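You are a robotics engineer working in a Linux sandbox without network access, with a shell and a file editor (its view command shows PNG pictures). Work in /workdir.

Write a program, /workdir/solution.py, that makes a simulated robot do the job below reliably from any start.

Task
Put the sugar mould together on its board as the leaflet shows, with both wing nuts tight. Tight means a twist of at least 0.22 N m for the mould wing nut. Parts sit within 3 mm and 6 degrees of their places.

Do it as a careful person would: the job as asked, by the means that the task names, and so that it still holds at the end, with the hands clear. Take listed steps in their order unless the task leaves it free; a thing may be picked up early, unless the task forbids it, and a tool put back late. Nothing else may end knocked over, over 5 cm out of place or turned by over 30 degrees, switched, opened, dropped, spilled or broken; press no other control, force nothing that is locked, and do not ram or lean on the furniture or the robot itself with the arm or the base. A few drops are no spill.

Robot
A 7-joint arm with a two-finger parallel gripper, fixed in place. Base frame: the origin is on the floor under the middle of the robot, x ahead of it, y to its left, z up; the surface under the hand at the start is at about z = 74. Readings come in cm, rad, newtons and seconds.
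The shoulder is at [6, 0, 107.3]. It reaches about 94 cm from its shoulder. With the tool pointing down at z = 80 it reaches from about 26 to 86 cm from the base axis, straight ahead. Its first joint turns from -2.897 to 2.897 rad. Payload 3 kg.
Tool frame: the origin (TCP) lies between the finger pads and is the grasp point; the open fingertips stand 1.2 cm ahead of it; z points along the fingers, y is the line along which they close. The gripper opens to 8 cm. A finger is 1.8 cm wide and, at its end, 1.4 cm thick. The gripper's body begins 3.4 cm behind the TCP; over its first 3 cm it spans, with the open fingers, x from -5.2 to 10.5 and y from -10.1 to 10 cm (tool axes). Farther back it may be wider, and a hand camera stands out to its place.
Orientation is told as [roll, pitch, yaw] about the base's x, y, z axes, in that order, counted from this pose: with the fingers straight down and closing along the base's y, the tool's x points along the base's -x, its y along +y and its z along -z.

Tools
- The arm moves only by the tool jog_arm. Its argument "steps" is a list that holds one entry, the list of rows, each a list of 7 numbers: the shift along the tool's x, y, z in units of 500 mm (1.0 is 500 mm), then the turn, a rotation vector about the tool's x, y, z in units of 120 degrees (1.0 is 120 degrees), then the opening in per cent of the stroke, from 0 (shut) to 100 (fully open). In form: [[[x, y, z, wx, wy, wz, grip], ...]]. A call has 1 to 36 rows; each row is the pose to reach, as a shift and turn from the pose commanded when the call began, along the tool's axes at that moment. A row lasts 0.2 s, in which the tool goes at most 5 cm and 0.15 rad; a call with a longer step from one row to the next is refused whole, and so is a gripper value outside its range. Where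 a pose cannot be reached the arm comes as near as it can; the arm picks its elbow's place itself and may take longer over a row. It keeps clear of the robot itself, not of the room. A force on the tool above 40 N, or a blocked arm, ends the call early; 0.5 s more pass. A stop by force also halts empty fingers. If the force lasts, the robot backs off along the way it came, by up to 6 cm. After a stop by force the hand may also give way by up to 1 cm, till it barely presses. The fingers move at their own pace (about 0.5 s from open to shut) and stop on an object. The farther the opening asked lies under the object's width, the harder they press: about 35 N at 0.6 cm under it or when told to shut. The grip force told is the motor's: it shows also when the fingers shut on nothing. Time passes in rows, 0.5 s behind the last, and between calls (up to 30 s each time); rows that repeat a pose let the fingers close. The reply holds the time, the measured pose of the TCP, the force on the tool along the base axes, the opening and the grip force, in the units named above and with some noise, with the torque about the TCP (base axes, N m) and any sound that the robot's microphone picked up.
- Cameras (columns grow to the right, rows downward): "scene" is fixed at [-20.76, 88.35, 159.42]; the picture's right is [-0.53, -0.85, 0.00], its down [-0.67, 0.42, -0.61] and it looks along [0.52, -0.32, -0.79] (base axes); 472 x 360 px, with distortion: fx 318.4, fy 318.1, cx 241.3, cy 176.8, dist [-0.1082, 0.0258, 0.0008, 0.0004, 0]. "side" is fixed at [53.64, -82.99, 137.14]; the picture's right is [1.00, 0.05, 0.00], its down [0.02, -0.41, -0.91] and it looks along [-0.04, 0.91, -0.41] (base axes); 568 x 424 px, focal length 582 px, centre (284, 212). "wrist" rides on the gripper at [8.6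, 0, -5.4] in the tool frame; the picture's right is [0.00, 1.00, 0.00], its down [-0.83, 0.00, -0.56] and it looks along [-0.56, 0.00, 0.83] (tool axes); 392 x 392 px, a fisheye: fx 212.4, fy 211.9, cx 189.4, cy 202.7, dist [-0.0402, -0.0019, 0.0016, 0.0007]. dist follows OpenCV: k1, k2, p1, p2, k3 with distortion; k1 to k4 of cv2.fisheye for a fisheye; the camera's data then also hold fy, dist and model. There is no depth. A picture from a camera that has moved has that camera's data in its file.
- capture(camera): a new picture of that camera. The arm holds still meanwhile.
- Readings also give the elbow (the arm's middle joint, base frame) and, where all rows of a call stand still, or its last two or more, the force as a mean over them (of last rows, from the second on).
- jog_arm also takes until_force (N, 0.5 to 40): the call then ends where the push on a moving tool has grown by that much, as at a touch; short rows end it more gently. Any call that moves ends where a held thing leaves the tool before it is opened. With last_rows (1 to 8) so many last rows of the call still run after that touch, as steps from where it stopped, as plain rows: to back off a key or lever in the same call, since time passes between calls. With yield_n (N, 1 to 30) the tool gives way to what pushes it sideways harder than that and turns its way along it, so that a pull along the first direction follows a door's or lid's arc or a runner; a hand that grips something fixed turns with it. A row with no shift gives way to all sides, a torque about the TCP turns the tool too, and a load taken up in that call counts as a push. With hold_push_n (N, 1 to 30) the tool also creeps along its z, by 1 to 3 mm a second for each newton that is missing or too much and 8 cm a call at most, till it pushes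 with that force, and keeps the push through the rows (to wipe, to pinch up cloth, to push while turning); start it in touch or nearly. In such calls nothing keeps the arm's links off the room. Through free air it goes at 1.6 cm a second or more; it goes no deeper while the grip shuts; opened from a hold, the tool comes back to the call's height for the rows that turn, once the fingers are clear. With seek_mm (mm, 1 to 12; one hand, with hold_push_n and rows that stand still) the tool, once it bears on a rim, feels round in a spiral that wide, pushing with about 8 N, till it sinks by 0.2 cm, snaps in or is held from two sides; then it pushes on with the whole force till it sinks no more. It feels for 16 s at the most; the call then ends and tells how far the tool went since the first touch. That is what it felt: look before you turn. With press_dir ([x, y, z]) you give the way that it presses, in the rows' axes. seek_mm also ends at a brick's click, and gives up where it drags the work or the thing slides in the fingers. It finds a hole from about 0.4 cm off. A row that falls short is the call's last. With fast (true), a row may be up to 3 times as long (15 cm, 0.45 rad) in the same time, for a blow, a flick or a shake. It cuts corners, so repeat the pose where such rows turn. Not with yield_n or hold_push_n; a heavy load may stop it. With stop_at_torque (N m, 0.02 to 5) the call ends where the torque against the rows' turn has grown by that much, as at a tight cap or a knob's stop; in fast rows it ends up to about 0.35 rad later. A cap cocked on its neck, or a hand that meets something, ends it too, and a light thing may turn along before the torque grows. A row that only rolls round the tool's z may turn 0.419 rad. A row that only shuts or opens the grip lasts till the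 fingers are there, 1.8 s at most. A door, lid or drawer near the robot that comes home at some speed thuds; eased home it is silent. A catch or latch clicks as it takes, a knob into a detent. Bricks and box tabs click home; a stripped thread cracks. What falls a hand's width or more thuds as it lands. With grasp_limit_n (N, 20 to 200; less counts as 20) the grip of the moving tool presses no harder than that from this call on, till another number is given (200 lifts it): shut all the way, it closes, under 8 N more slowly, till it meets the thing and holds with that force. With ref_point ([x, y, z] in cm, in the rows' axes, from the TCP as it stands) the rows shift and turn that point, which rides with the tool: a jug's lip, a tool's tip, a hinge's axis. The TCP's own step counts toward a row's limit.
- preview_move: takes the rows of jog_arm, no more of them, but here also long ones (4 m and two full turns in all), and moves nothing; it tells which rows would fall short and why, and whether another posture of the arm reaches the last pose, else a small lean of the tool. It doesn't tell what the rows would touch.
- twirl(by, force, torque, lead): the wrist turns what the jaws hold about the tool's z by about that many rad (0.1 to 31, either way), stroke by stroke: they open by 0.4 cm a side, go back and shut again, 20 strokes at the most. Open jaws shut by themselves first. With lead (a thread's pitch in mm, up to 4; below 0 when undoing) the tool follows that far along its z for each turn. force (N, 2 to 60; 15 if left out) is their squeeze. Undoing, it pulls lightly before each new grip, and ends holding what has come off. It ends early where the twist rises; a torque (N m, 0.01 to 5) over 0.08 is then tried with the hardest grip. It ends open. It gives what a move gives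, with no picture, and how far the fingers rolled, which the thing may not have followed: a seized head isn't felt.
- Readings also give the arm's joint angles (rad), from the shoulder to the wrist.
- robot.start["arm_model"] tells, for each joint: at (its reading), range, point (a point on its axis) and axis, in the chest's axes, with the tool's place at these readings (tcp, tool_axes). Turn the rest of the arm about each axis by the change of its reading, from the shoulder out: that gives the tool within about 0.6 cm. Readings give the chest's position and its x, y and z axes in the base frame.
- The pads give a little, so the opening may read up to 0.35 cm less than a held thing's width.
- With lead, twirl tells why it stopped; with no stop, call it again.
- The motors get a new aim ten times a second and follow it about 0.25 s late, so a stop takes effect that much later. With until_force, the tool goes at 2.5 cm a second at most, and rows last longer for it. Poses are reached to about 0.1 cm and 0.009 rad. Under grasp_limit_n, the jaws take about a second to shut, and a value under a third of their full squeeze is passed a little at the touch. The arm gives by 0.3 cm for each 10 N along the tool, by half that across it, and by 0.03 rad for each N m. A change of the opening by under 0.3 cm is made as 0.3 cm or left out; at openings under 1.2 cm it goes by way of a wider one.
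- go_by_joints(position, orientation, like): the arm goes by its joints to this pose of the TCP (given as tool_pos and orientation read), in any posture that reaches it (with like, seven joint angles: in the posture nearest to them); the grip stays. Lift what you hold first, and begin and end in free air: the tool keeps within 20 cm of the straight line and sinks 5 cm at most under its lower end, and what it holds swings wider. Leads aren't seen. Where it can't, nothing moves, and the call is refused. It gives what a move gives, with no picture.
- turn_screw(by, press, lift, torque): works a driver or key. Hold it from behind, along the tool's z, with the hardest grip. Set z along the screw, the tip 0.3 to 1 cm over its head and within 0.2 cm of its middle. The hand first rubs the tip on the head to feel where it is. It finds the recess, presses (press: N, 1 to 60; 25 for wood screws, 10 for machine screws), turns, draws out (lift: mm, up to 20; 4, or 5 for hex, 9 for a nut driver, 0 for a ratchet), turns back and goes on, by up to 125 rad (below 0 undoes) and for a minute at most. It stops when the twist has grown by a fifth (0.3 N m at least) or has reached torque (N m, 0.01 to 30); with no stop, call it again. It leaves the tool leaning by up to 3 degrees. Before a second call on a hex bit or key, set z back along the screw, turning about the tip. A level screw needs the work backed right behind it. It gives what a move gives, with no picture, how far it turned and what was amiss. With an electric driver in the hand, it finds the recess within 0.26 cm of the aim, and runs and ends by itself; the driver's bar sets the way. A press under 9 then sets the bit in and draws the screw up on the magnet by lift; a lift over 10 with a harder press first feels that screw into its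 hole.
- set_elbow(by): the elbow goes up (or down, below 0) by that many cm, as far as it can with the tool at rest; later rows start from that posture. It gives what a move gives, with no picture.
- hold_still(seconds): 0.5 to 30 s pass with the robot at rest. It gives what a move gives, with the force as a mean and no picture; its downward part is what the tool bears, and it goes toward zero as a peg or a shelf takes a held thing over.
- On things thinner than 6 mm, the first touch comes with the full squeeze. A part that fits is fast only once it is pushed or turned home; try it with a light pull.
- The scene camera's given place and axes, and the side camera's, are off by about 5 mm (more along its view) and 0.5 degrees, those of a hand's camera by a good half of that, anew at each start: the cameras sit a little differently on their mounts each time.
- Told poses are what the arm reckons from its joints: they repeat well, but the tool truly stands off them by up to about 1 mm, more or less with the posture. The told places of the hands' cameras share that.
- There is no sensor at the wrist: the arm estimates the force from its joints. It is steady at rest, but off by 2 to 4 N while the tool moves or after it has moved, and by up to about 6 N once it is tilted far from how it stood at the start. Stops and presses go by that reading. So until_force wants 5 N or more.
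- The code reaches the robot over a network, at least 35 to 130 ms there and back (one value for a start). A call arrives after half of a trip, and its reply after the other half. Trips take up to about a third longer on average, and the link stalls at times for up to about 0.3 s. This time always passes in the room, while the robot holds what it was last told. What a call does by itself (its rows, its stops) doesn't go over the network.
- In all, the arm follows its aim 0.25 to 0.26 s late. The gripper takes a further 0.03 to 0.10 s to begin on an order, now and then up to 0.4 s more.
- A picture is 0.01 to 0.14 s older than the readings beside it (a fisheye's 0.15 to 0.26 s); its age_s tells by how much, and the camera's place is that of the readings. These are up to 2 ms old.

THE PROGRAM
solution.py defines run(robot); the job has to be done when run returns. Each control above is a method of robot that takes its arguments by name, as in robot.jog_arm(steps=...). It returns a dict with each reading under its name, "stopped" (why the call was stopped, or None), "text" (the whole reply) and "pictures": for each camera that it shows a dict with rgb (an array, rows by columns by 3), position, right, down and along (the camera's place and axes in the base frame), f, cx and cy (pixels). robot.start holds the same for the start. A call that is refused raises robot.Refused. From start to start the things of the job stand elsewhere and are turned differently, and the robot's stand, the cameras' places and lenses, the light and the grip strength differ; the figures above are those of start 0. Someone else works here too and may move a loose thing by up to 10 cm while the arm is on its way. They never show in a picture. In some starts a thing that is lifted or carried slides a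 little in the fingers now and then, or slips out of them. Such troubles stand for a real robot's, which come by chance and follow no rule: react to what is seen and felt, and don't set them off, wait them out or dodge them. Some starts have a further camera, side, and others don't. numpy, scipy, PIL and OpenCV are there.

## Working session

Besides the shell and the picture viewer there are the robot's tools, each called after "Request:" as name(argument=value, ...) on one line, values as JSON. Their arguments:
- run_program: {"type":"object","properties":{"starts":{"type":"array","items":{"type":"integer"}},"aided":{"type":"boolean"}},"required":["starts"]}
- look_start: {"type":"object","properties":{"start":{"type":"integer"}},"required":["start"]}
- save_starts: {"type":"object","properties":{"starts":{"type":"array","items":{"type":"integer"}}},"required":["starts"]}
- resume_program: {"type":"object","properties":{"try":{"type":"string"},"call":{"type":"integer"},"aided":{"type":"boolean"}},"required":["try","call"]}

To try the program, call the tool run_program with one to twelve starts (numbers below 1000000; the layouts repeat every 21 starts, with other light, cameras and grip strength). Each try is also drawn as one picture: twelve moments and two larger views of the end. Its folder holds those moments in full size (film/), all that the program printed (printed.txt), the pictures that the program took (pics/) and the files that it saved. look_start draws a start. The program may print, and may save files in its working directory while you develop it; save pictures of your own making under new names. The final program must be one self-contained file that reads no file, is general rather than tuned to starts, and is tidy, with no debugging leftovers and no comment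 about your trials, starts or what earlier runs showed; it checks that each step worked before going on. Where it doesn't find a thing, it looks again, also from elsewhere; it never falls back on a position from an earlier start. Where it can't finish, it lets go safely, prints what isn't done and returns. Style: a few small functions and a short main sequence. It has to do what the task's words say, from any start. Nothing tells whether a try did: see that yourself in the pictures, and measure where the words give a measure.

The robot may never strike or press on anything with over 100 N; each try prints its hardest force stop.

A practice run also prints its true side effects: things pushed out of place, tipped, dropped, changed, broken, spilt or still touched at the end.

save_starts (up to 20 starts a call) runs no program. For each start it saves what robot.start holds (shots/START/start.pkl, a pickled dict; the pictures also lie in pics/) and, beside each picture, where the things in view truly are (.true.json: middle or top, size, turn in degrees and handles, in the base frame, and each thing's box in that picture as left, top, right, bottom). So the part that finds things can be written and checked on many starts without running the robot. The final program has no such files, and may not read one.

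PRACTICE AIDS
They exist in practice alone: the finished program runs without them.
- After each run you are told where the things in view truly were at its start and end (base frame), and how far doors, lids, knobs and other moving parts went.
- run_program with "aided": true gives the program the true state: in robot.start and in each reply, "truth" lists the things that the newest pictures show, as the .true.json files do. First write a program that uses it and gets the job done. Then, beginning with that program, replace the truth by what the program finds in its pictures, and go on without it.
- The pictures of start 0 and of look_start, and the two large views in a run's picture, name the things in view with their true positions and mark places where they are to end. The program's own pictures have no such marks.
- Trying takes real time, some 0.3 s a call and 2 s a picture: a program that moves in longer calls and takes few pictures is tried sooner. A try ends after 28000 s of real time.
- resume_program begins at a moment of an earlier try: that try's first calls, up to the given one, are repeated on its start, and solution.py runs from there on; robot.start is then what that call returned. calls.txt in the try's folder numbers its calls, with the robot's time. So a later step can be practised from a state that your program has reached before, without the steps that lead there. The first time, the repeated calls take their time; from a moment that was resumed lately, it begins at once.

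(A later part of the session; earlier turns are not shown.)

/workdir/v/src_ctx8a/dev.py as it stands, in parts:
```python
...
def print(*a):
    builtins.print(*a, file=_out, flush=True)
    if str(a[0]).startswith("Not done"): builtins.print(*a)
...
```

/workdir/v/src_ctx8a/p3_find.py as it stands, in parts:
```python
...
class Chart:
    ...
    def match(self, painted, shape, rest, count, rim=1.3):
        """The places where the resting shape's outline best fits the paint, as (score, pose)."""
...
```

```bash
cd /workdir && cat src/p5_plan.py src/p6_bench.py src/p7_job.py
```

```text
# ---------------------------------------------------------------- planning

HOVER = 5.5


@dataclass(eq=False)
class Grip:
    """A way to take a part. The poses are the tool's, in the part's frame: as it waits, comes, and then holds."""
    cost: float
    width: float
    opening: float
    wait: np.ndarray
    come: np.ndarray
    hold: np.ndarray


def release(kind, width):
    """How far the fingers open to let go of a part in the mould."""
    return round(width + (1.8 if kind.round else 0.8), 1)


def grips_on_wood(part, quarters, most_lean):
    """Across two faces, from the part's top or from a side so many quarter turns round from it.

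    Pitch and lean are for parts that lie far out, close in or hemmed in. A hand that leans far stays short of a thin
    part, which the farther finger then tips toward the other.
    """
    kind, (length, half, top) = part.kind, part.kind.shape.high
    offsets = {RAILS: (0, 2.1, 4.2, 6.3, 8.4, 10.5), BLOCKS: (0, 3.9, 5.0), SLATS: (0, 1.0, 4.0, 4.9),
               COMBS: (2.1, 6.3, 10.3), BARS: (0, 2.5, 5.0)}[kind]
    deep = 0.6 if kind is BARS else top / 2
    section = shift(z=top - deep) @ turn("x", quarters * PI / 2)
    half, deep = (deep, half) if quarters % 2 else (half, deep)
    leans = [lean for lean in (0, 0.16, 0.32, 0.48, 0.53) if lean <= most_lean]
    for x, end, pitch, lean in itertools.product(mirrored(offsets), (0, PI), np.arange(-2, 4) * 0.2, mirrored(leans)):
        height = max(deep - 0.3 + 0.5 * abs(pitch), 1.15 * np.cos(pitch) + abs(np.sin(pitch)) + 0.15 - deep)
        over, short = section @ turn("z", end) @ shift(x, 0, height), 2.4 * lean * (half < 0.5 and abs(lean) > 0.2)
        hold, leaning = over @ turn("y", -pitch) @ FINGERS_DOWN, turn("yx", (-pitch, lean)) @ FINGERS_DOWN
        come, wait = (over @ shift(0, -short, abs(lean - 0.2 * short) + up) @ leaning for up in (0, HOVER))
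        near_end = apply(inv(hold) @ over, (-length - x, 0, deep - height))
        unseen = kind is not RAILS and near_end[0] - 8.6 > 0.25 * (near_end[2] + 5.4)
        cost = (0.15 if kind is RAILS else 0.3) * abs(x) + 2 * abs(pitch) + 10 * abs(lean) + 3 * unseen
        for play in (1.5, 0.8):
            yield Grip(cost + 0.4 / play, 2 * half, round(2 * half + play + abs(2 * lean + short / 2), 1), wait, come, hold)


def round_grip(part, cost, middle, width, opening, heading, slant, lean=0.0):
    """A grip at this point on a peg's or nut's axis, as deep as the table allows."""
    axis, opening, by_tips = part.pose[:3, 2], round(opening, 1), part.kind is NUTS and width > 4
    across = unit(np.cross(axis, (0, 0, 1)))
    if by_tips:
        across = part.pose[:3, 0] * (1 if part.pose[:3, 0] @ across > 0 else -1)
    frame = pose(apply(part.pose, (0, 0, middle)), np.c_[-axis, across, np.cross(across, axis)])
    tool = frame @ turn("z", heading) @ turn("x", lean) @ turn("y", -slant) @ FINGERS_DOWN
    tool, steep = tool @ shift(np.clip(tool[2, 0], -0.45, 0.45)), max(-tool[2, 2], 0.01)
    floor = part.pose[2, 3] - 0.9 if TABLE + 2 < part.pose[2, 3] < TABLE + 6.5 else TABLE
    back = max(0.2, (floor + 0.3 * steep - apply(tool, hand(opening)[0].corners)[:, 2].min()) / steep)
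    tool, up = tool @ shift(z=-back), unit((0, 0, 1) - tool[2, 1] * tool[:3, 1])
    cost += 100 * (steep < 0.6 or back > (0.95 if by_tips else 1.05))
    return Grip(cost, width, opening, *inv(part.pose) @ [shift(*HOVER * up) @ tool, tool, tool])


def grips_to_upend(part):
    """A peg by its head, a nut by its wing tips; the fingers slant toward the end that has to go down."""
    middle, width, skews = (0.8, 1.8, [0]) if part.kind is PEGS else (1.65, 4.1, both(FACET))
    for slant, end, skew, play in itertools.product((0, 0.15, 0.3, 0.45, 0.58, 0.7, 1.1, 1.5), (0, PI), skews, (1.5, 0.8)):
        cost = 2 * max(0, 0.7 - slant) + 0.4 / play
        yield round_grip(part, cost, middle, width, width + play, end + skew, slant * np.cos(end))


def grips_to_fetch(part):
    """Any grip that serves to carry a lying peg or nut: (cost, point on its axis, width, span to clear, heading)."""
    holds = ([(0, 0.8, 1.8, 1.8, 0), (0.7, -1.4, 0.9, 0.9, 0), (1.0, -2.9, 0.9, 0.9, 0)] if part.kind is PEGS else
             [(0, 1.65, 4.1, 4.1, skew) for skew in both(FACET)] + [(1.0, 0.7, 1.45, 2.8, PI / 2)])
    for (cost, middle, width, span, heading), end, slant, lean, play in itertools.product(
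            holds, (0, PI), np.arange(-2, 5) * 0.18, (0, -0.15, 0.15), (1.4, 0.7)):
        if not lean or span < 3:
            extra = 2 * abs(slant) + 10 * abs(lean) + 0.4 / play
            yield round_grip(part, cost + extra, middle, width, span + play, heading + end, slant, lean)


def fingertips_at(place, heading, pitch):
    """The tool pose that brings the lower end of the fingers to this place."""
    return flat(*place[:2], heading, place[2]) @ turn("y", -pitch) @ FINGERS_DOWN @ shift(-0.85 * np.sign(pitch), 0, -1.15)


def grips_to_scoop(part):
    """A lying peg by its ends, or a nut by its wing tips, with the fingertips on the table."""
    axis, middle, width, skews = (2, -1.4, 6.0, [0]) if part.kind is PEGS else (0, 1.65, 4.0, both(FACET))
    (x, y, z), heading = apply(part.pose, (0, 0, middle)), np.arctan2(*part.pose[1::-1, axis])
    for end, skew, pitch, play in itertools.product(both(PI / 2), skews, np.arange(-2, 5) * 0.18, (1.4, 0.7)):
        tool = raised(fingertips_at((x, y, TABLE), heading + end + skew, pitch), 0.1 + 0.15 * abs(pitch))
        cost = 0.5 + 2 * abs(pitch) + 0.4 / play + 100 * (z > TABLE + 1.2)
        yield Grip(cost, width, width + play, *inv(part.pose) @ [raised(tool, HOVER), tool, tool])


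def touches(part):
    """Ways to put the shut fingers on the part's top."""
    cloud = part.cloud
    top = cloud[cloud[:, 2] > cloud[:, 2].max() - 0.2].mean(0)
    for n, pitch in itertools.product(range(12), (0, 0.3, 0.5, 0.7)):
        tool = fingertips_at(top, heading_of(part.pose) + n * PI / 6, pitch)
        yield Grip(4 * pitch, 0, 0, *inv(part.pose) @ [raised(tool, HOVER), tool, tool])


def top_side(part):
    """How many quarter turns about its length a wooden part's uppermost side lies from its top."""
    return 0 if stands(part.pose) else max(range(4), key=lambda n: (part.pose @ turn("x", n * PI / 2))[2, 2])


def grips_to_fit(part):
    """The grips with which the part can go straight into the mould."""
    if part.kind.round:
        return grips_to_upend(part)
    return [] if top_side(part) else grips_on_wood(part, 0, 0.2 if part.kind.thin else 0.5)


def grips_to_move(part):
    return [*grips_to_fetch(part), *grips_to_scoop(part)] if part.kind.round else grips_on_wood(part, top_side(part), 0.6)


def room(tool, opening, obstacles, wrist, floor=TABLE):
    """How far the fingers, and how far the hand and wrist, keep from things and from the floor."""
    obstacles = obstacles[norm(obstacles - tool[:3, 3], axis=1) < 40]
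    close = apply(inv(tool), obstacles[norm(obstacles - tool[:3, 3], axis=1) < 32])
    fingers, body = (min(shape.distance(points).min(initial=9), apply(tool, shape.corners)[:, 2].min() - floor)
                     for shape, points in zip(hand(opening), (close[norm(close, axis=1) < 9], close)))
    return fingers, min(body, min(norm(obstacles - wrist, axis=1).min(initial=20), wrist[2] - TABLE) - 7)


def lifted(T, height):
    """The pose T, raised to this height and so far drawn into reach."""
    out, rise = T[:2, 3] - SHOULDER[:2], max(0, height - T[2, 3])
    return shift(*unit(out) * np.clip(np.clip(norm(out), 36, 72) - norm(out), -rise / 2, rise / 2), rise) @ T


def effort(joints, tools, openings, obstacles):
    """The cost of working at each of these tool poses, and of rising from there; infinite where it can't be done."""
    q, margin = joints.inverse(tools)
    for higher in (raised(tools, 5), [lifted(T, T[2, 3] + 14) for T in tools]):
        margin = np.minimum(margin, joints.inverse(higher, q)[1])
    wrists, costs = joints.forward(q)[1][:, 5], np.full(len(q), np.inf)
    for i in np.flatnonzero(margin > 0.03):
        fingers, body = room(tools[i], openings[i], obstacles, wrists[i])
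        space = min(5 * fingers, body)
        if space > 0.3:
            costs[i] = 0.15 / margin[i] + 0.7 / min(space, 2)
    return costs


def choose(joints, part, grips, goals, obstacles, limit, surcharges=itertools.repeat(0)):
    """The best way, at a cost under the limit, to take the part and bring it to one of the goals: (cost, grip, goal)."""
    grips, best = sorted(grips, key=lambda g: g.cost), (limit, None, None)
    while grips and grips[0].cost + 1 < best[0]:
        batch, grips = grips[:24], grips[24:]
        taking = effort(joints, np.array([part.pose @ g.come for g in batch]), [g.opening for g in batch], obstacles)
        ways = [(g.cost + t + s, g, goal) for g, t in zip(batch, taking) for goal, s in zip(goals, surcharges)
                if g.cost + t + s + 0.5 < best[0]]
        if ways:
            setting = effort(joints, np.array([goal @ g.hold for _, g, goal in ways]),
                             [release(part.kind, g.width) for _, g, _ in ways], obstacles)
            best = min([best] + [(c + s, g, goal) for (c, g, goal), s in zip(ways, setting)], key=lambda w: w[0])
    return best


def direct_move(joints, bench, parts, goals, limit):
    """The best way to bring one of the parts straight to one of the goals: (part, grip, goal) or None."""
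    ways = [(*choose(joints, part, grips_to_fit(part), goals, bench.obstacles(part), limit), part) for part in parts]
    _, grip, goal, part = min(ways, key=lambda w: w[0])
    return grip and (part, grip, goal)


def relay_move(joints, bench, parts, goals, limit):
    """A way to lay one of the parts down anew, such that it can then go straight to one of the goals."""
    for part in parts:
        obstacles = bench.obstacles(part)
        for places in bench.places(part):
            laid = [Part(part.kind, T) for T in places]
            onward = [choose(joints, p, grips_to_fit(p), goals, obstacles, 5) for p in laid]
            surcharges = [cost - 1.5 if grip else np.inf for cost, grip, _ in onward]
            _, grip, goal = choose(joints, part, grips_to_move(part), places, obstacles, limit, surcharges)
            if grip:
                return part, grip, goal


def clearing_move(joints, bench, part):
    """A way to take away the nearest neighbour of a hemmed-in part."""
    gaps = {other: cKDTree(other.cloud).query(part.cloud)[0].min() for other in bench.loose if other is not part}
    for other in sorted(gaps, key=gaps.get):
        for places in bench.places(other) if gaps[other] < 4 else []:
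            _, grip, goal = choose(joints, other, grips_to_move(other), places, bench.obstacles(other), 16)
            if grip:
                return other, grip, goal


def slide_move(joints, bench, part):
    """The best way to slide a hemmed-in part under a fingertip to where it can be gripped."""
    obstacles, table = bench.obstacles(part), cKDTree(bench.spots[:, :2])

    def space(T):
        return part.kind.shape.distance(apply(inv(T), obstacles)).min()

    def toil(touch, T):
        return touch.cost + effort(joints, (T @ touch.hold)[None], [0], obstacles)[0]

    touch = min(touches(part), key=lambda touch: toil(touch, part.pose))
    ways, least = [(np.inf, None)], min(space(part.pose) - 0.1, 0.5)
    tippy = part.kind.thin and not top_side(part)
    for angle in heading_of(part.pose) + np.arange(0, 12, 6 if tippy else 1) * PI / 6:
        for distance in range(16):
            slid = Part(part.kind, shift(distance * np.cos(angle), distance * np.sin(angle)) @ part.pose)
            if space(slid.pose) < least or np.isinf(toil(touch, slid.pose)):
                break
            if distance in (3, 6, 10, 15) and table.query(slid.pose[:2, 3])[0] < 8:
                cost = choose(joints, slid, grips_to_move(slid), [lifted(slid.pose, TABLE + 20)], obstacles, 10)[0]
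                ways.append((cost + 0.1 * distance - 0.3 * min(space(slid.pose), 4), (part, touch, slid.pose)))
    return min(ways, key=lambda w: w[0])[1]


def plan(joints, bench, kind, seat):
    """The next move toward filling the seat: (part, grip, goal, whether the goal is the seat)."""
    goals = [bench.board @ raised(seat, kind.stops[-1]) @ turn("z", 2 * PI * i / kind.turns) for i in range(kind.turns)]
    parts = [part for part in bench.loose if part.kind is kind]
    if not parts:
        raise Mishap("no %s was found" % kind.name)
    for limit in (6, 16):
        if move := direct_move(joints, bench, parts, goals, limit):
            return *move, True
        if move := relay_move(joints, bench, parts, goals, limit):
            return *move, False
    for free, part in itertools.product((clearing_move, slide_move), parts):
        if move := free(joints, bench, part):
            return *move, False
    raise Mishap("no way was found to take the %s" % kind.name)


# ---------------------------------------------------------------- what is known of the table

def off_board(chart):
    return (abs(chart.x) > 17.5) | (abs(chart.y) > 11)


class Bench:
    def __init__(self):
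        self.board = None                   # its pose
        self.seated = []                    # parts in the mould, in the board's frame
        self.loose = []                     # parts on the table
        self.others = np.empty((0, 3))      # points on the leaflet, the racks and the peg stand
        self.spots = np.empty((0, 3))       # points on the bare table, away from its edges
        self.doubted = []                   # places at which a close look did not find a part
        self.surveys = 0

    def mould(self):
        return functools.reduce(lambda shape, p: shape.joined(p.kind.shape, p.pose), self.seated, BOARD)

    def obstacles(self, *but):
        mould = np.vstack([BOARD.cloud, STUDS.cloud] + [p.cloud for p in self.seated])
        return np.vstack([apply(self.board, mould), self.others, ROBOT_FOOT] + [p.cloud for p in self.loose if p not in but])

    def way_off(self, point):
        """The shift that leads from this point past the nearer end of the board; none if it lies beside the board."""
        x, y, _ = apply(inv(self.board), point)
        return self.board[:3, 0] * np.sign(x) * (22 - abs(x)) * (abs(x) < 17 and abs(y) < 10.5)

    def free_spots(self, count):
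        """Some spots, apart from each other, with room around them and in easy reach."""
        edges = ConvexHull(self.spots[:, :2]).equations
        inland = -(self.spots[:, :2] @ edges[:, :2].T + edges[:, 2]).max(1)
        gaps = np.minimum(cKDTree(self.obstacles()[:, :2]).query(self.spots[:, :2])[0], inland + 4)
        merit, spots = gaps.clip(0, 11) - 0.2 * abs(norm(self.spots[:, :2] - SHOULDER[:2], axis=1) - 55), []
        for _ in range(count):
            spots.append(self.spots[merit.argmax()])
            merit[norm(self.spots - spots[-1], axis=1) < 12] -= 100
        return spots

    def places_at(self, spot, part, rests):
        """The poses in which the part has room to rest at this spot."""
        shape, obstacles, table = part.kind.shape, self.obstacles(part), cKDTree(self.spots[:, :2])
        poses = [flat(*spot[:2], bearing(spot) + n * PI / 4, self.board[2, 3]) @ shape.resting(rest)
                 for rest in rests for n in range(8)]
        return [T for T in poses if table.query(apply(T, shape.corners)[:, :2])[0].max() < 2.5
                and shape.distance(apply(inv(T), obstacles)).min() > 2]

    def places(self, part):
        """Sets of poses in which the part can be laid down anew.

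        A nut goes on a clamp bar: on the table it would roll till one wing tip is out of reach. A wooden part that has
        fallen over is stood on its end; a thin one needs the notch of an empty seat to keep it up.
        """
        kind, bars = part.kind, [self.board @ p.pose for p in self.seated if p.kind is BARS]
        if kind is NUTS and bars:
            rests = [NUT.resting(roll @ turn("z", PI * (part.pose[2, 1] < 0))) for roll in ROLLS[1:]]
            yield [bar @ flat(x, 0, yaw, BAR.high[2]) @ rest
                   for bar, x, yaw, rest in itertools.product(bars, both(4.9), both(PI / 2), rests)]
            return
        if kind.thin and top_side(part):
            rests = [kind.shape.resting(turn("yz", a)) for a in itertools.product(both(PI / 2), (0, PI))]
            for seat in self.vacant(kind):
                yield [self.board @ seat @ shift(x) @ rest for x in both(kind.shape.high[0] - 1.4) for rest in rests]
            return
        level = turn("z", -np.arctan2(part.pose[1, 2], part.pose[0, 2])) @ part.pose
        rests = [level] if kind.round else [turn("y", a) for a in both(PI / 2)] if top_side(part) else [shift()]
        for spot in self.free_spots(4):
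            yield self.places_at(spot, part, rests)

    def claim(self, kind, seat):
        """Takes a loose part that lies in this seat already off the list. Gives it, in the board's frame, or None."""
        for part in self.loose:
            off = inv(self.board @ seat) @ part.pose
            along = 1 if kind.round else abs(off[0, 0]) if kind.turns == 2 else off[0, 0]
            if part.kind is kind and norm(off[:2, 3]) < 0.3 and off[2, 3] < kind.stops[-1] + 0.3 and min(along, off[2, 2]) > 0.99:
                self.loose.remove(part)
                return Part(kind, seat @ flat(0, 0, heading_of(off), off[2, 3]) if kind is NUTS else seat)

    def vacant(self, kind):
        return kind.seats[sum(p.kind is kind for p in self.seated):]

    def sightings(self, chart, kind, fallen):
        """Where loose parts of this kind may be: (credit, pose, askew). Fallen ones may lie any way up, and on things."""
        count, in_rack, table = len(self.vacant(kind)), 0.2 * kind.thin, chart.free & off_board(chart)
        for score, T in sight_parts(chart, table, kind, kind.rests[0], in_rack, count + 2):
            yield 0.25 + score / 2, T, False
        yield from [(0.5, T, False) for p in self.loose if p.kind is kind and p.pose[2, 3] > TABLE + 5 for T in p.settlings()]
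        if fallen:
            alike = np.vstack([p.cloud for p in self.seated if p.kind.colour == kind.colour] + [np.full(3, 999)])
            free = chart.free & (cKDTree(alike[:, :2]).query(np.dstack([chart.x, chart.y]), distance_upper_bound=1)[0] > 0.7)
            for rest, level in itertools.product(kind.rests, (0, 1.2, DECK, 5.2, 6.6)[:3 + 2 * bool(self.seated)]):
                for score, T in sight_parts(chart, free if level >= DECK else table, kind, rest, level, count + 1):
                    yield 0.15 * (level == 0) + score / 2, T, level > 0
            yield from [(0.2, self.board @ raised(kind.seats[-count], h), False) for h in {0, kind.stops[-1]}]

    def candidates(self, chart, kind, lost):
        """The sightings that a fit bears out, as (merit, part). A lost part has likely not turned much."""
        fallen, mould = bool(lost) and lost.kind is kind, [(self.mould(), self.board)]
        for credit, T, askew in self.sightings(chart, kind, fallen):
            T, share = pin_down(kind, T, chart.views, mould * fallen, askew)
            if share > 0.3 and hue(Part(kind, T), near(chart.views, T), mould * fallen) > 0.3:
                yield share + credit - (0.01 * norm(gap(lost.pose, T)[3:]) if fallen else 0), Part(kind, T)

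    def take_stock(self, views, lost=None):
        """Finds the loose parts and whatever else stands on the table. lost is a part, as last seen, that may have fallen."""
        chart = Chart(views, self.board, (-66, 66), (-23, 40))
        leaflet = find_leaflet(chart)
        on_leaflet = apply(inv(leaflet), chart.cells(0))
        chart.free = (abs(on_leaflet[..., 0]) > 22) | (on_leaflet[..., 1] < -1)
        found = [c for kind in KINDS if self.vacant(kind) for c in self.candidates(chart, kind, lost)]
        fixed, self.loose = [Part(p.kind, self.board @ p.pose) for p in self.seated], []
        for _, part in sorted(found, key=lambda c: -c[0]):
            if sum(p.kind is part.kind for p in self.loose) < len(self.vacant(part.kind)):
                self.loose += [part] * (not any(part.overlaps(p) for p in fixed + self.loose))
        pale = chart.paint(["pale", "deck"], 1.4) * chart.free * off_board(chart) * (chart.y > -20)
        racks = chart.cells(1.4)[::3, ::3][ndimage.binary_opening(pale > 0.5, iterations=2)[::3, ::3]]
        stand = chart.match(pale, PEG_STAND, shift(), 1)[0][1]
        bare = ndimage.binary_closing(chart.paint(["table"], 0)[::5, ::5] > 0.5, iterations=3)
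        self.spots = chart.cells(0)[::5, ::5][ndimage.binary_erosion(bare, iterations=4)]
        self.others = np.vstack([apply(leaflet, LEAFLET.cloud), racks, apply(stand, PEG_STAND.cloud)])


# ---------------------------------------------------------------- getting about

class Mishap(Exception):
    """A step did not work out."""


def clearance(arm, postures, obstacles):
    """How far the hand and its load keep from things in these postures."""
    tools, points, _ = arm.joints.forward(postures)
    opening, load = round(max(arm.opening, arm.grip), 1), arm.held
    space = min(min(room(T, opening, obstacles, wrist, TABLE + 3)) for T, wrist in zip(tools, points[:, 5]))
    for T in tools @ load.pose if load else []:
        close = obstacles[norm(obstacles - T[:3, 3], axis=1) < 20]
        space = min(space, load.kind.shape.distance(apply(inv(T), close)).min(initial=9),
                    apply(T, load.kind.shape.corners)[:, 2].min() - TABLE - 3)
    return space


def travel(arm, goal, obstacles=np.empty((0, 3))):
    """Brings the tool to the goal: up, across by the joints, and down, by the lowest way that is clear."""
    ways = []
    for height in TABLE + np.array([12, 16, 21, 27, 34, 42, 50]):
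        start, end = lifted(arm.tool, height), lifted(goal, height)
        (first,), margin_first = arm.joints.inverse([start], [arm.q])
        (last,), margin_last = arm.joints.inverse([end])
        postures = np.linspace(first, last, int((abs(last - first) * (3, 3, 3, 2, 1, 1, 1)).max() / 0.12) + 2)
        space = min(clearance(arm, postures, obstacles), 2.5) - 10 * (min(margin_first, margin_last) < 0.05)
        ways.append((space, start, postures, end))
        if space == 2.5:
            break
    _, start, postures, end = max(ways, key=lambda w: w[0])
    arm.move(start)
    if arm.reply["stopped"] or not (arm.swing(postures, end) and arm.move(goal, goal)):
        raise Mishap("the arm was stopped on its way")


def camera_at(place, heading, pitch):
    """The tool pose that puts the wrist camera at this place, drawn into easy reach."""
    out = place[:2] - SHOULDER[:2]
    spot = SHOULDER[:2] + unit(out) * np.clip(norm(out), 30, 68)
    return flat(*spot, heading, place[2]) @ turn("y", -pitch) @ FINGERS_DOWN @ shift(-8.6, 0, 5.4)


# ---------------------------------------------------------------- looking round

def sight_board(views, rejected):
    """The likeliest place of the board in the views, with its y axis pointing away from the robot."""
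    chart = Chart(views, flat(*SHOULDER[:2]), (-81, 81), (-81, 81), 0.6)
    wood = chart.paint(["deck", "pale", "brown"], DECK) - chart.paint(["table"], DECK)
    for _, T in chart.match(wood, BOARD, shift(), 8, rim=3):
        if 30 < norm(T[:2, 3] - SHOULDER[:2]) < 75 and all(norm(T[:3, 3] - U[:3, 3]) > 8 for U in rejected):
            return T if T[:2, 1] @ (T[:2, 3] - SHOULDER[:2]) > 0 else T @ turn("z", PI)
    raise Mishap("the board was not found")


def find_board(arm):
    """Finds the board and, from pictures taken all round it, how the wrist camera truly sits on the hand."""
    pictures, rejected = arm.robot.start["pictures"], []
    overviews = [View(pictures["scene"]), View(pictures["wrist"], arm.opening)]
    for _ in range(5):
        board = sight_board(overviews, rejected)
        travel(arm, camera_at(board[:3, 3] + (0, 0, 40), bearing(board[:3, 3]), -0.35))
        overviews.append(arm.look())
        board = sight_board(overviews, rejected)
        board, share = fit(BOARD, board, overviews[-1:], (1, 1, 0.5, 0.01, 0.01, 0.05), (2, 1, 0.5, 0.2), ground=["table"])
        if share < 0.45:
            rejected.append(board)
            continue
        views = []
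        for x, heading, pitch in ((0, -1.57, 0), (9, 0, 0), (0, 0, 0.55), (-9, 0, 0), (0, 1.57, 0), (0, 3, 0), (0, 3, 0.45)):
            spot = apply(board, (x, 0, 18))
            travel(arm, flat(*spot[:2], bearing(spot) + heading, spot[2]) @ turn("y", pitch) @ FINGERS_DOWN)
            views.append(arm.look())
        board = flat(*board[:2, 3], heading_of(board))
        board, share = fit(BOARD, board, views, (1, 1, 0.1, 0.002, 0.002, 0.05), (2, 1, 0.5, 0.3, 0.15, 0.06, 0.06),
                           ground=["table"], mount_spread=(0.3, 0.3, 0.3, 0.01, 0.01, 0.01))
        if share > 0.8:
            arm.mount = views[0].mount
            return board
    raise Mishap("the board was not found")


def follow_board(bench, views):
    """Finds the board again if it has been shifted."""
    for guess in (lambda: bench.board, lambda: sight_board(views, [])):
        T = flat(*guess()[:2, 3], heading_of(guess()), bench.board[2, 3])
        T, share = fit(bench.mould(), T, near(views, T), (1, 1, 0, 0, 0, 0.05), (1.0, 0.5, 0.2, 0.08), ground=["table"])
        if share > 0.45:
            bench.board = T if norm(gap(bench.board, T) * (1, 1, 1, 0, 0, 15)) > 0.2 else bench.board
            return


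def survey(arm, bench, lost=None):
    """Looks the whole table over from above, each time from other places, and from close by where a part was lost."""
    aside, views = (0, 7, -7)[bench.surveys % 3], []
    stations = [(x + aside, 18, 34, 0) for x in range(-46, 47, 23)] + [(x + aside, -10, 31, -0.26) for x in range(46, -47, -23)]
    if lost:
        x, y, _ = apply(inv(bench.board), lost.pose[:3, 3])
        stations = [(x + dx, min(y + dy, 12), 24, -0.15) for dx, dy in ((-8, -5), (0, 3), (8, -5))] + stations
    lowest = max([p.cloud[:, 2].max() for p in bench.loose], default=TABLE) - TABLE + 14
    arm.grip, bench.surveys = 8.0, bench.surveys + 1
    for x, y, z, pitch in stations:
        place = apply(bench.board, (x, y, max(z, lowest)))
        with contextlib.suppress(Mishap):
            travel(arm, camera_at(place, heading_of(bench.board) + PI / 2, pitch), bench.obstacles())
        views.append(arm.look())
    follow_board(bench, views)
    bench.take_stock(views, lost)
    trace("stock", bench, lost)
```

```bash
cd /workdir && grep -n "wing nut" runs/052_start114/log.txt | head; awk '/call 784/{f=1} f' runs/052_start114/log.txt | cut -c1-170 | head -90
```

```text
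309:wing nut cost 0.3 t 1019.7 direct w 4.1 5.6 [-0.04  0.88  1.8 ] [ 0.16 -0.76 -0.62] call 629
376:wing nut cost 2.0 t 1279.5 RELAY w 1.45 4.2 [0.03 0.9  0.7 ] [ 0.36 -0.93 -0.  ] call 762
397:wing nut cost 0.3 t 1344.1 direct w 4.1 5.6 [-0.05  0.44  1.44] [-0.16 -0.76 -0.62] call 784
513:MISHAP the wing nut does not come down tight 1730.0 [44.41 28.24 87.5 ] 5.35 call 965
514:    stock wing nut [13.51 -0.04  7.52] up [0.   0.02 1.  ]
587:MISHAP the wing nut does not come down tight 2153.8 [44.55 28.21 87.55] 5.35 call 1169
588:    stock wing nut [13.52 -0.    7.51] up [-0.01  0.01  1.  ]
661:MISHAP the wing nut does not come down tight 2579.9 [44.46 28.28 87.46] 5.35 call 1373
662:    stock wing nut [13.54 -0.04  7.52] up [-0.02  0.1   0.99]
735:MISHAP the wing nut does not come down tight 3000.0 [44.45 28.23 87.59] 5.35 call 1577
wing nut cost 0.3 t 1344.1 direct w 4.1 5.6 [-0.05  0.44  1.44] [-0.16 -0.76 -0.62] call 784
    #161 approach NUT 0.45 [-0.32 -0.1  -0.15] [-33 109   0]
    #161 approach NUT 0.31 [ 0.02 -0.02 -0.13] [-20 -15 -20]
    #161 approach NUT 0.48 [-0.17  0.04 -0.13] [ 28 121   4]
    #161 approach NUT 0.32 [-0.05 -0.07 -0.06] [-23  29  -5]
    #161 approach NUT 0.27 [-0.05  0.02  0.07] [-42  61 -33]
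    #161 approach NUT 0.43 [0.11 0.09 0.13] [ 10   6 -23]
    reached [-0.04  0.01  0.03] [1.8, 0.4, 1.9]
    #162 take NUT 0.48 [-0.03 -0.05  0.01] [-59   5  25]
    #163 check_hold NUT 0.46 [-0.01 -0.02  0.01] [-19   1  -7]
    #163 check_hold NUT 0.47 [ 0.02 -0.06  0.02] [-52  -6 -31]
    #163 check_hold NUT 0.32 [-0.09 -0.07  0.02] [ 14 -10 -21]
    #163 check_hold NUT 0.31 [-0.01  0.06 -0.01] [ 49 -11   7]
    #163 check_hold NUT 0.53 [-0.05  0.02  0.03] [-62  -6  13]
    #163 check_hold NUT 0.33 [-0.06 -0.08  0.02] [-16  -8 -29]
    #163 check_hold NUT 0.43 [0.   0.03 0.  ] [-62  -8  28]
    #163 check_hold NUT 0.26 [ 0.02  0.02 -0.02] [-32  -7 -26]
    #163 check_hold NUT 0.24 [ 0.05 -0.09 -0.01] [ 48  12 -16]
    #163 check_hold NUT 0.25 [-0.03 -0.06  0.  ] [40 -4  6]
    #163 check_hold NUT 0.41 [ 0.    0.06 -0.01] [ 11  16 -40]
    #163 check_hold NUT 0.40 [-0.02  0.    0.  ] [-1  0  0]
    #163 locate_mould MOULD 0.75 [0.08 0.01 0.  ] [0 3 0]
    #164 check_hold NUT 0.56 [-0.   -0.04  0.02] [-31   0  -5]
    #164 check_hold NUT 0.55 [-0.01  0.    0.  ] [ 0  0 -1]
    #164 locate_mould MOULD 0.71 [ 0.07  0.   -0.01] [-1  3  0]
    #165 check_hold NUT 0.57 [-0.   -0.   -0.01] [3 1 2]
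    #165 check_hold NUT 0.58 [ 0.  0. -0.] [0 0 0]
    #165 locate_mould MOULD 0.74 [ 0.08 -0.   -0.02] [-1  3  0]
    !! t=1390.0 stopped in row 10: the force on the tool changed by as much as was ask [] [-0.2, 0.3, 1.1] 4.05
    down 0.11 [ 0.03  0.03  0.11 -3.06  0.3   6.06]
    !! t=1395.8 stopped in row 2: it sank and bears again, or is held from two sides;  ['the tool went since the first touch: [0.07, -0.3, -0.78]'] [1.0, 0.8, 1.8] 4.05
    #166 check_hold NUT 0.50 [0.01 0.   0.01] [6 0 1]
    #166 check_hold NUT 0.48 [0.04 0.07 0.01] [ 12  26 -25]
    #166 check_hold NUT 0.36 [-0.05  0.02  0.03] [28 -8  1]
    #166 check_hold NUT 0.52 [ 0.03 -0.02 -0.01] [ -9 -23  22]
    #166 check_hold NUT 0.37 [-0.02 -0.05 -0.01] [-85 -10  -9]
    #166 check_hold NUT 0.43 [-0.03 -0.05 -0.01] [ 22 -22  -1]
    #166 check_hold NUT 0.34 [-0.06  0.09  0.02] [ 68  -2 -11]
    #166 check_hold NUT 0.30 [-0.    0.15 -0.03] [  7  26 -10]
    #166 check_hold NUT 0.23 [ 0.03  0.   -0.  ] [ 40   9 -33]
    #166 check_hold NUT 0.33 [-0.08 -0.11  0.  ] [ 31 -16  -9]
    #166 check_hold NUT 0.42 [-0.03  0.12 -0.02] [68 -9 -4]
    #166 check_hold NUT 0.51 [ 0.01  0.   -0.  ] [0 0 0]
    felt -0.69 [ 0.34  0.16 -0.69  3.48 -1.86  6.84]
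    #167 locate_mould MOULD 0.67 [ 0.03  0.05 -0.02] [ 0  3 -1]
    #167 inspect NUT 0.32 [-0.   -0.   -0.02] [ 0  0 25]
    nut 0.78 0.32
    #168 locate_mould MOULD 0.56 [0.13 0.04 0.  ] [1 0 0]
    #168 inspect NUT 0.33 [0.   0.   0.08] [ 0  0 11]
    nut 0.81 0.33
    #169 locate_mould MOULD 0.55 [0.12 0.05 0.01] [1 0 1]
    #169 inspect NUT 0.25 [-0.    0.    0.04] [ 0  0 14]
    nut 0.79 0.25
    #170 locate_mould MOULD 0.56 [ 0.12  0.06 -0.01] [1 1 0]
    #170 inspect NUT 0.24 [ 0.    0.   -0.01] [ 0  0 35]
    nut 0.72 0.24
    #171 locate_mould MOULD 0.56 [0.12 0.04 0.02] [1 0 0]
    #171 inspect NUT 0.28 [ 0.   -0.   -0.03] [ 0  0 24]
    nut 0.62 0.28
    #172 locate_mould MOULD 0.58 [0.12 0.04 0.02] [ 1  0 -1]
    #172 inspect NUT 0.33 [ 0.    0.   -0.06] [ 0  0 13]
    nut 0.50 0.33
    #173 locate_mould MOULD 0.61 [0.15 0.06 0.01] [ 2  1 -3]
    #173 inspect NUT 0.32 [ 0.    0.   -0.08] [  0   0 -26]
    nut 0.36 0.32
    #174 locate_mould MOULD 0.61 [0.14 0.08 0.01] [ 2  0 -3]
    #174 inspect NUT 0.77 [-0.    0.   -0.33] [  0   0 -59]
    nut -0.03 0.77
    #175 locate_mould MOULD 0.62 [ 0.14  0.07 -0.  ] [ 2  0 -4]
    #175 inspect NUT 0.74 [ 0.    0.   -0.04] [  0   0 -63]
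    nut -0.04 0.74
    #176 locate_mould MOULD 0.61 [0.15 0.06 0.  ] [ 3  0 -4]
    #176 inspect NUT 0.63 [ 0.    0.   -0.01] [ 0  0 -4]
    nut -0.01 0.63
    #177 locate_mould MOULD 0.58 [0.14 0.04 0.03] [ 3  0 -4]
    #177 inspect NUT 0.58 [-0.    0.   -0.01] [  0   0 -30]
    nut -0.01 0.58
    #178 locate_mould MOULD 0.59 [0.14 0.07 0.01] [ 3  0 -4]
    #178 inspect NUT 0.54 [ 0.    0.   -0.02] [0 0 9]
    nut -0.02 0.54
    #179 locate_mould MOULD 0.59 [0.12 0.08 0.03] [ 3  0 -4]
    #179 inspect NUT 0.71 [-0.    0.   -0.02] [  0   0 -73]
    nut -0.02 0.71
    #180 locate_mould MOULD 0.58 [ 0.12  0.07 -0.  ] [ 3  0 -4]
    #180 inspect NUT 0.72 [ 0.    0.   -0.02] [0 0 1]
    nut -0.02 0.72
    #181 locate_mould MOULD 0.58 [ 0.11  0.07 -0.01] [ 3  0 -4]
    #181 inspect NUT 0.75 [ 0.    0.   -0.02] [  0   0 -41]
    nut -0.02 0.75
    #182 locate_mould MOULD 0.58 [0.14 0.08 0.02] [ 3  0 -4]
```

```bash
cd /workdir && python - <<'E'
import glob,re,numpy as np
rows=[]
for f in sorted(glob.glob('runs/0[3-5]*/log.txt')):
    kind=None; seq=[]
    for l in open(f):
        if ' cost ' in l: kind=l.split(' cost')[0]
        if kind=='wing nut' and re.match(r'\s+(down|felt) ',l):
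            rows.append((f.split('/')[1],l.split()[0],float(l.split()[1])))
d=np.array([r[2] for r in rows if r[1]=='down']); fe=[r for r in rows if r[1]=='felt']
print(len(d),np.percentile(d,[0,1,5,25,50,75,95,99,100]))
print(len(fe)); print(fe)
E
```

```text
92 [-0.24   -0.1672 -0.0745 -0.0225  0.085   0.16    0.2145  0.8283  1.62  ]
48
[('030_start43', 'felt', 1.2), ('030_start43', 'felt', 1.19), ('030_start43', 'felt', 0.85), ('034_start10', 'felt', 0.15), ('034_start63', 'felt', 0.05), ('034_start65', 'felt', -0.07), ('034_start65', 'felt', 0.12), ('034_start68', 'felt', 0.1), ('034_start72', 'felt', -0.02), ('034_start74', 'felt', -0.01), ('034_start74', 'felt', 0.06), ('045_start86', 'felt', -0.04), ('045_start88', 'felt', -0.02), ('045_start89', 'felt', 0.06), ('045_start91', 'felt', -0.09), ('045_start91', 'felt', 0.14), ('045_start92', 'felt', -0.3), ('045_start93', 'felt', -0.03), ('048_start87', 'felt', 0.13), ('048_start87', 'felt', -0.09), ('049_start101', 'felt', -0.05), ('049_start101', 'felt', 0.13), ('049_start103', 'felt', -0.07), ('049_start94', 'felt', 0.16), ('049_start95', 'felt', -0.04), ('049_start96', 'felt', -0.04), ('049_start96', 'felt', -0.07), ('049_start97', 'felt', -0.13), ('049_start98', 'felt', -0.05), ('049_start99', 'felt', 0.22), ('051_start102', 'felt', -0.05), ('051_start102', 'felt', 0.46), ('051_start102', 'felt', 0.52), ('051_start102', 'felt', 0.5), ('051_start102', 'felt', 0.06), ('052_start105', 'felt', 0.17), ('052_start105', 'felt', -0.04), ('052_start106', 'felt', 0.18), ('052_start107', 'felt', -0.04), ('052_start108', 'felt', 0.06), ('052_start109', 'felt', 0.16), ('052_start110', 'felt', -0.54), ('052_start110', 'felt', -0.12), ('052_start111', 'felt', -0.08), ('052_start112', 'felt', -0.08), ('052_start113', 'felt', -0.12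), ('052_start114', 'felt', -0.04), ('052_start114', 'felt', -0.69)]
```

```bash
cd /workdir && for r in 052_start110 045_start92; do echo == $r; awk '/wing nut cost/{f=1} f' runs/$r/log.txt | grep -v "check_hold\|locate_mould\|approach\|inspect" | cut -c1-220 | head -48; done
```

```text
== 052_start110
wing nut cost 0.5 t 1125.4 direct w 4.1 5.6 [-0.01  0.89  1.69] [ 0.13 -0.84 -0.53] call 729
    reached [ 0.04  0.01 -0.02] [-0.4, -1.8, -2.7]
    #144 take NUT 0.53 [ 0.02 -0.08  0.05] [-13   3  -6]
    down 0.11 [ 0.04  0.1   0.11 -5.06 -0.42  0.01]
    !! t=1185.8 stopped in row 2: the held thing left the tool; the commanded pose is  ['the tool went since the first touch: [-0.59, 0.5, -0.55]'] [-1.8, 11.2, 2.5] 2.32
    felt -0.54 [  -1.29    0.81   -0.55 -146.6   -68.22  -14.09]
    nut 0.73 0.33
    nut 0.65 0.38
    nut 0.58 0.44
    nut 0.51 0.40
    nut 0.44 0.40
    nut 0.36 0.42
    nut 0.32 0.38
    nut 0.24 0.40
    nut 0.22 0.40
    nut 0.16 0.37
    nut 0.08 0.42
    nut 0.04 0.38
    nut -0.04 0.39
    !! t=1382.1 stopped in row 17: the torque grew by the amount asked; the commanded  [] [0.5, -0.4, -1.6] 2.26
    tight 19.40 [0.22, -0.1, 0.69] 2.02 -0.28
    nut -0.00 0.48
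wing nut cost 0.5 t 1389.8 direct w 4.1 5.6 [0.01 0.89 1.69] [-0.13 -0.84 -0.53] call 857
    reached [0.   0.02 0.02] [-1.4, -0.9, -1.0]
    #165 take NUT 0.59 [-0.   -0.05  0.04] [-5 -4 -2]
    !! t=1429.8 stopped in row 10: the force on the tool changed by as much as was ask [] [0.7, 0.0, -1.8] 3.96
    down 0.10 [-0.03  0.1   0.1   1.02  8.59  0.18]
    !! t=1435.9 stopped in row 2: it sank and bears again, or is held from two sides;  ['the tool went since the first touch: [-0.04, -0.01, -0.16]'] [-0.5, 2.8, -1.1] 3.95
    felt -0.12 [ -0.01  -0.05  -0.12 -52.43  -6.81  14.49]
    nut 0.84 0.42
    nut 0.68 0.46
    nut 0.61 0.35
    nut 0.57 0.48
    nut 0.51 0.41
    nut 0.42 0.33
    nut 0.39 0.46
    nut 0.33 0.46
    nut 0.26 0.40
    nut 0.19 0.44
    nut 0.13 0.43
    nut 0.06 0.36
    nut 0.02 0.47
    !! t=1628.3 stopped in row 26: the torque grew by the amount asked; the commanded  [] [0.7, -1.1, -3.4] 2.04
    tight 17.80 [0.01, -0.06, 0.65] 2.26 0.78
    nut -0.04 0.44
The mould is put together and both wing nuts are tight.
== 045_start92
wing nut cost 0.3 t 902.4 direct w 4.1 5.6 [-0.03  0.84  1.77] [ 0.16 -0.76 -0.62] call 572
    reached [-0.02 -0.01  0.04] [1.0, -1.8, 1.0]
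    #116 take NUT 0.70 [ 0.07 -0.13  0.04] [-5 11 13]
    down 0.15 [-0.03  0.08  0.15 -2.77  5.15 -0.56]
    !! t=949.1 stopped in row 2: the held thing left the tool; the commanded pose is  ['the tool went since the first touch: [-0.76, 0.44, -0.4]'] [-3.4, 3.0, -0.7] 2.04
    felt -0.30 [ -0.57   0.89  -0.3  274.17 -68.13  33.35]
    nut 0.87 0.33
    nut 0.83 0.40
    nut 0.58 0.52
    nut 0.51 0.52
    nut 0.44 0.54
    nut 0.37 0.60
    nut 0.32 0.55
    nut 0.26 0.52
    nut 0.21 0.54
    nut 0.14 0.51
    nut 0.08 0.58
    nut 0.02 0.54
    nut -0.03 0.50
    !! t=1137.1 stopped in row 18: the torque grew by the amount asked; the commanded  [] [-0.1, -2.2, 1.5] 2.55
    tight 20.00 [0.38, 0.15, 0.48] 2.10 -0.22
    nut -0.11 0.43
wing nut cost 1.6 t 1145.0 RELAY w 1.45 4.2 [-0.04  0.73  0.7 ] [-0.19 -0.98 -0.  ] call 687
    reached [0.02 0.08 0.02] [1.1, -1.9, 2.5]
    #136 take NUT 0.62 [-0.01 -0.04 -0.1 ] [-12 -25  -6]
    !! t=1205.0 stopped in row 10: the force on the tool changed by as much as was ask [] [0.9, -2.8, 2.3] 1.41
wing nut cost 0.3 t 1208.9 direct w 4.1 5.6 [-0.05  0.44  1.44] [-0.16 -0.76 -0.62] call 704
    reached [0.04 0.04 0.06] [-1.5, -2.9, 2.3]
    #139 take NUT 0.65 [ 0.12 -0.05  0.02] [ 32 -22  16]
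    down 0.03 [ 0.04  0.01  0.03  0.24 -0.59  2.01]
    nut 0.74 0.49
    nut 0.70 0.72
    nut 0.63 0.70
    nut 0.57 0.57
    nut 0.51 0.67
    nut 0.45 0.61
    nut 0.38 0.67
    nut 0.32 0.64
    nut 0.26 0.63
    nut 0.19 0.61
    nut 0.13 0.64
    nut 0.07 0.65
    nut 0.01 0.64
    !! t=1453.2 stopped in row 23: the torque grew by the amount asked; the commanded  [] [2.1, -3.0, -1.7] 2.04
    tight 8.90 [-0.39, 0.2, 0.29] 2.07 0.47
    tight 10.50 [0.08, 0.23, 0.32] 2.10 0.53
    tight 11.70 [0.21, -0.05, 0.46] 2.16 0.59
    nut -0.02 0.74
```

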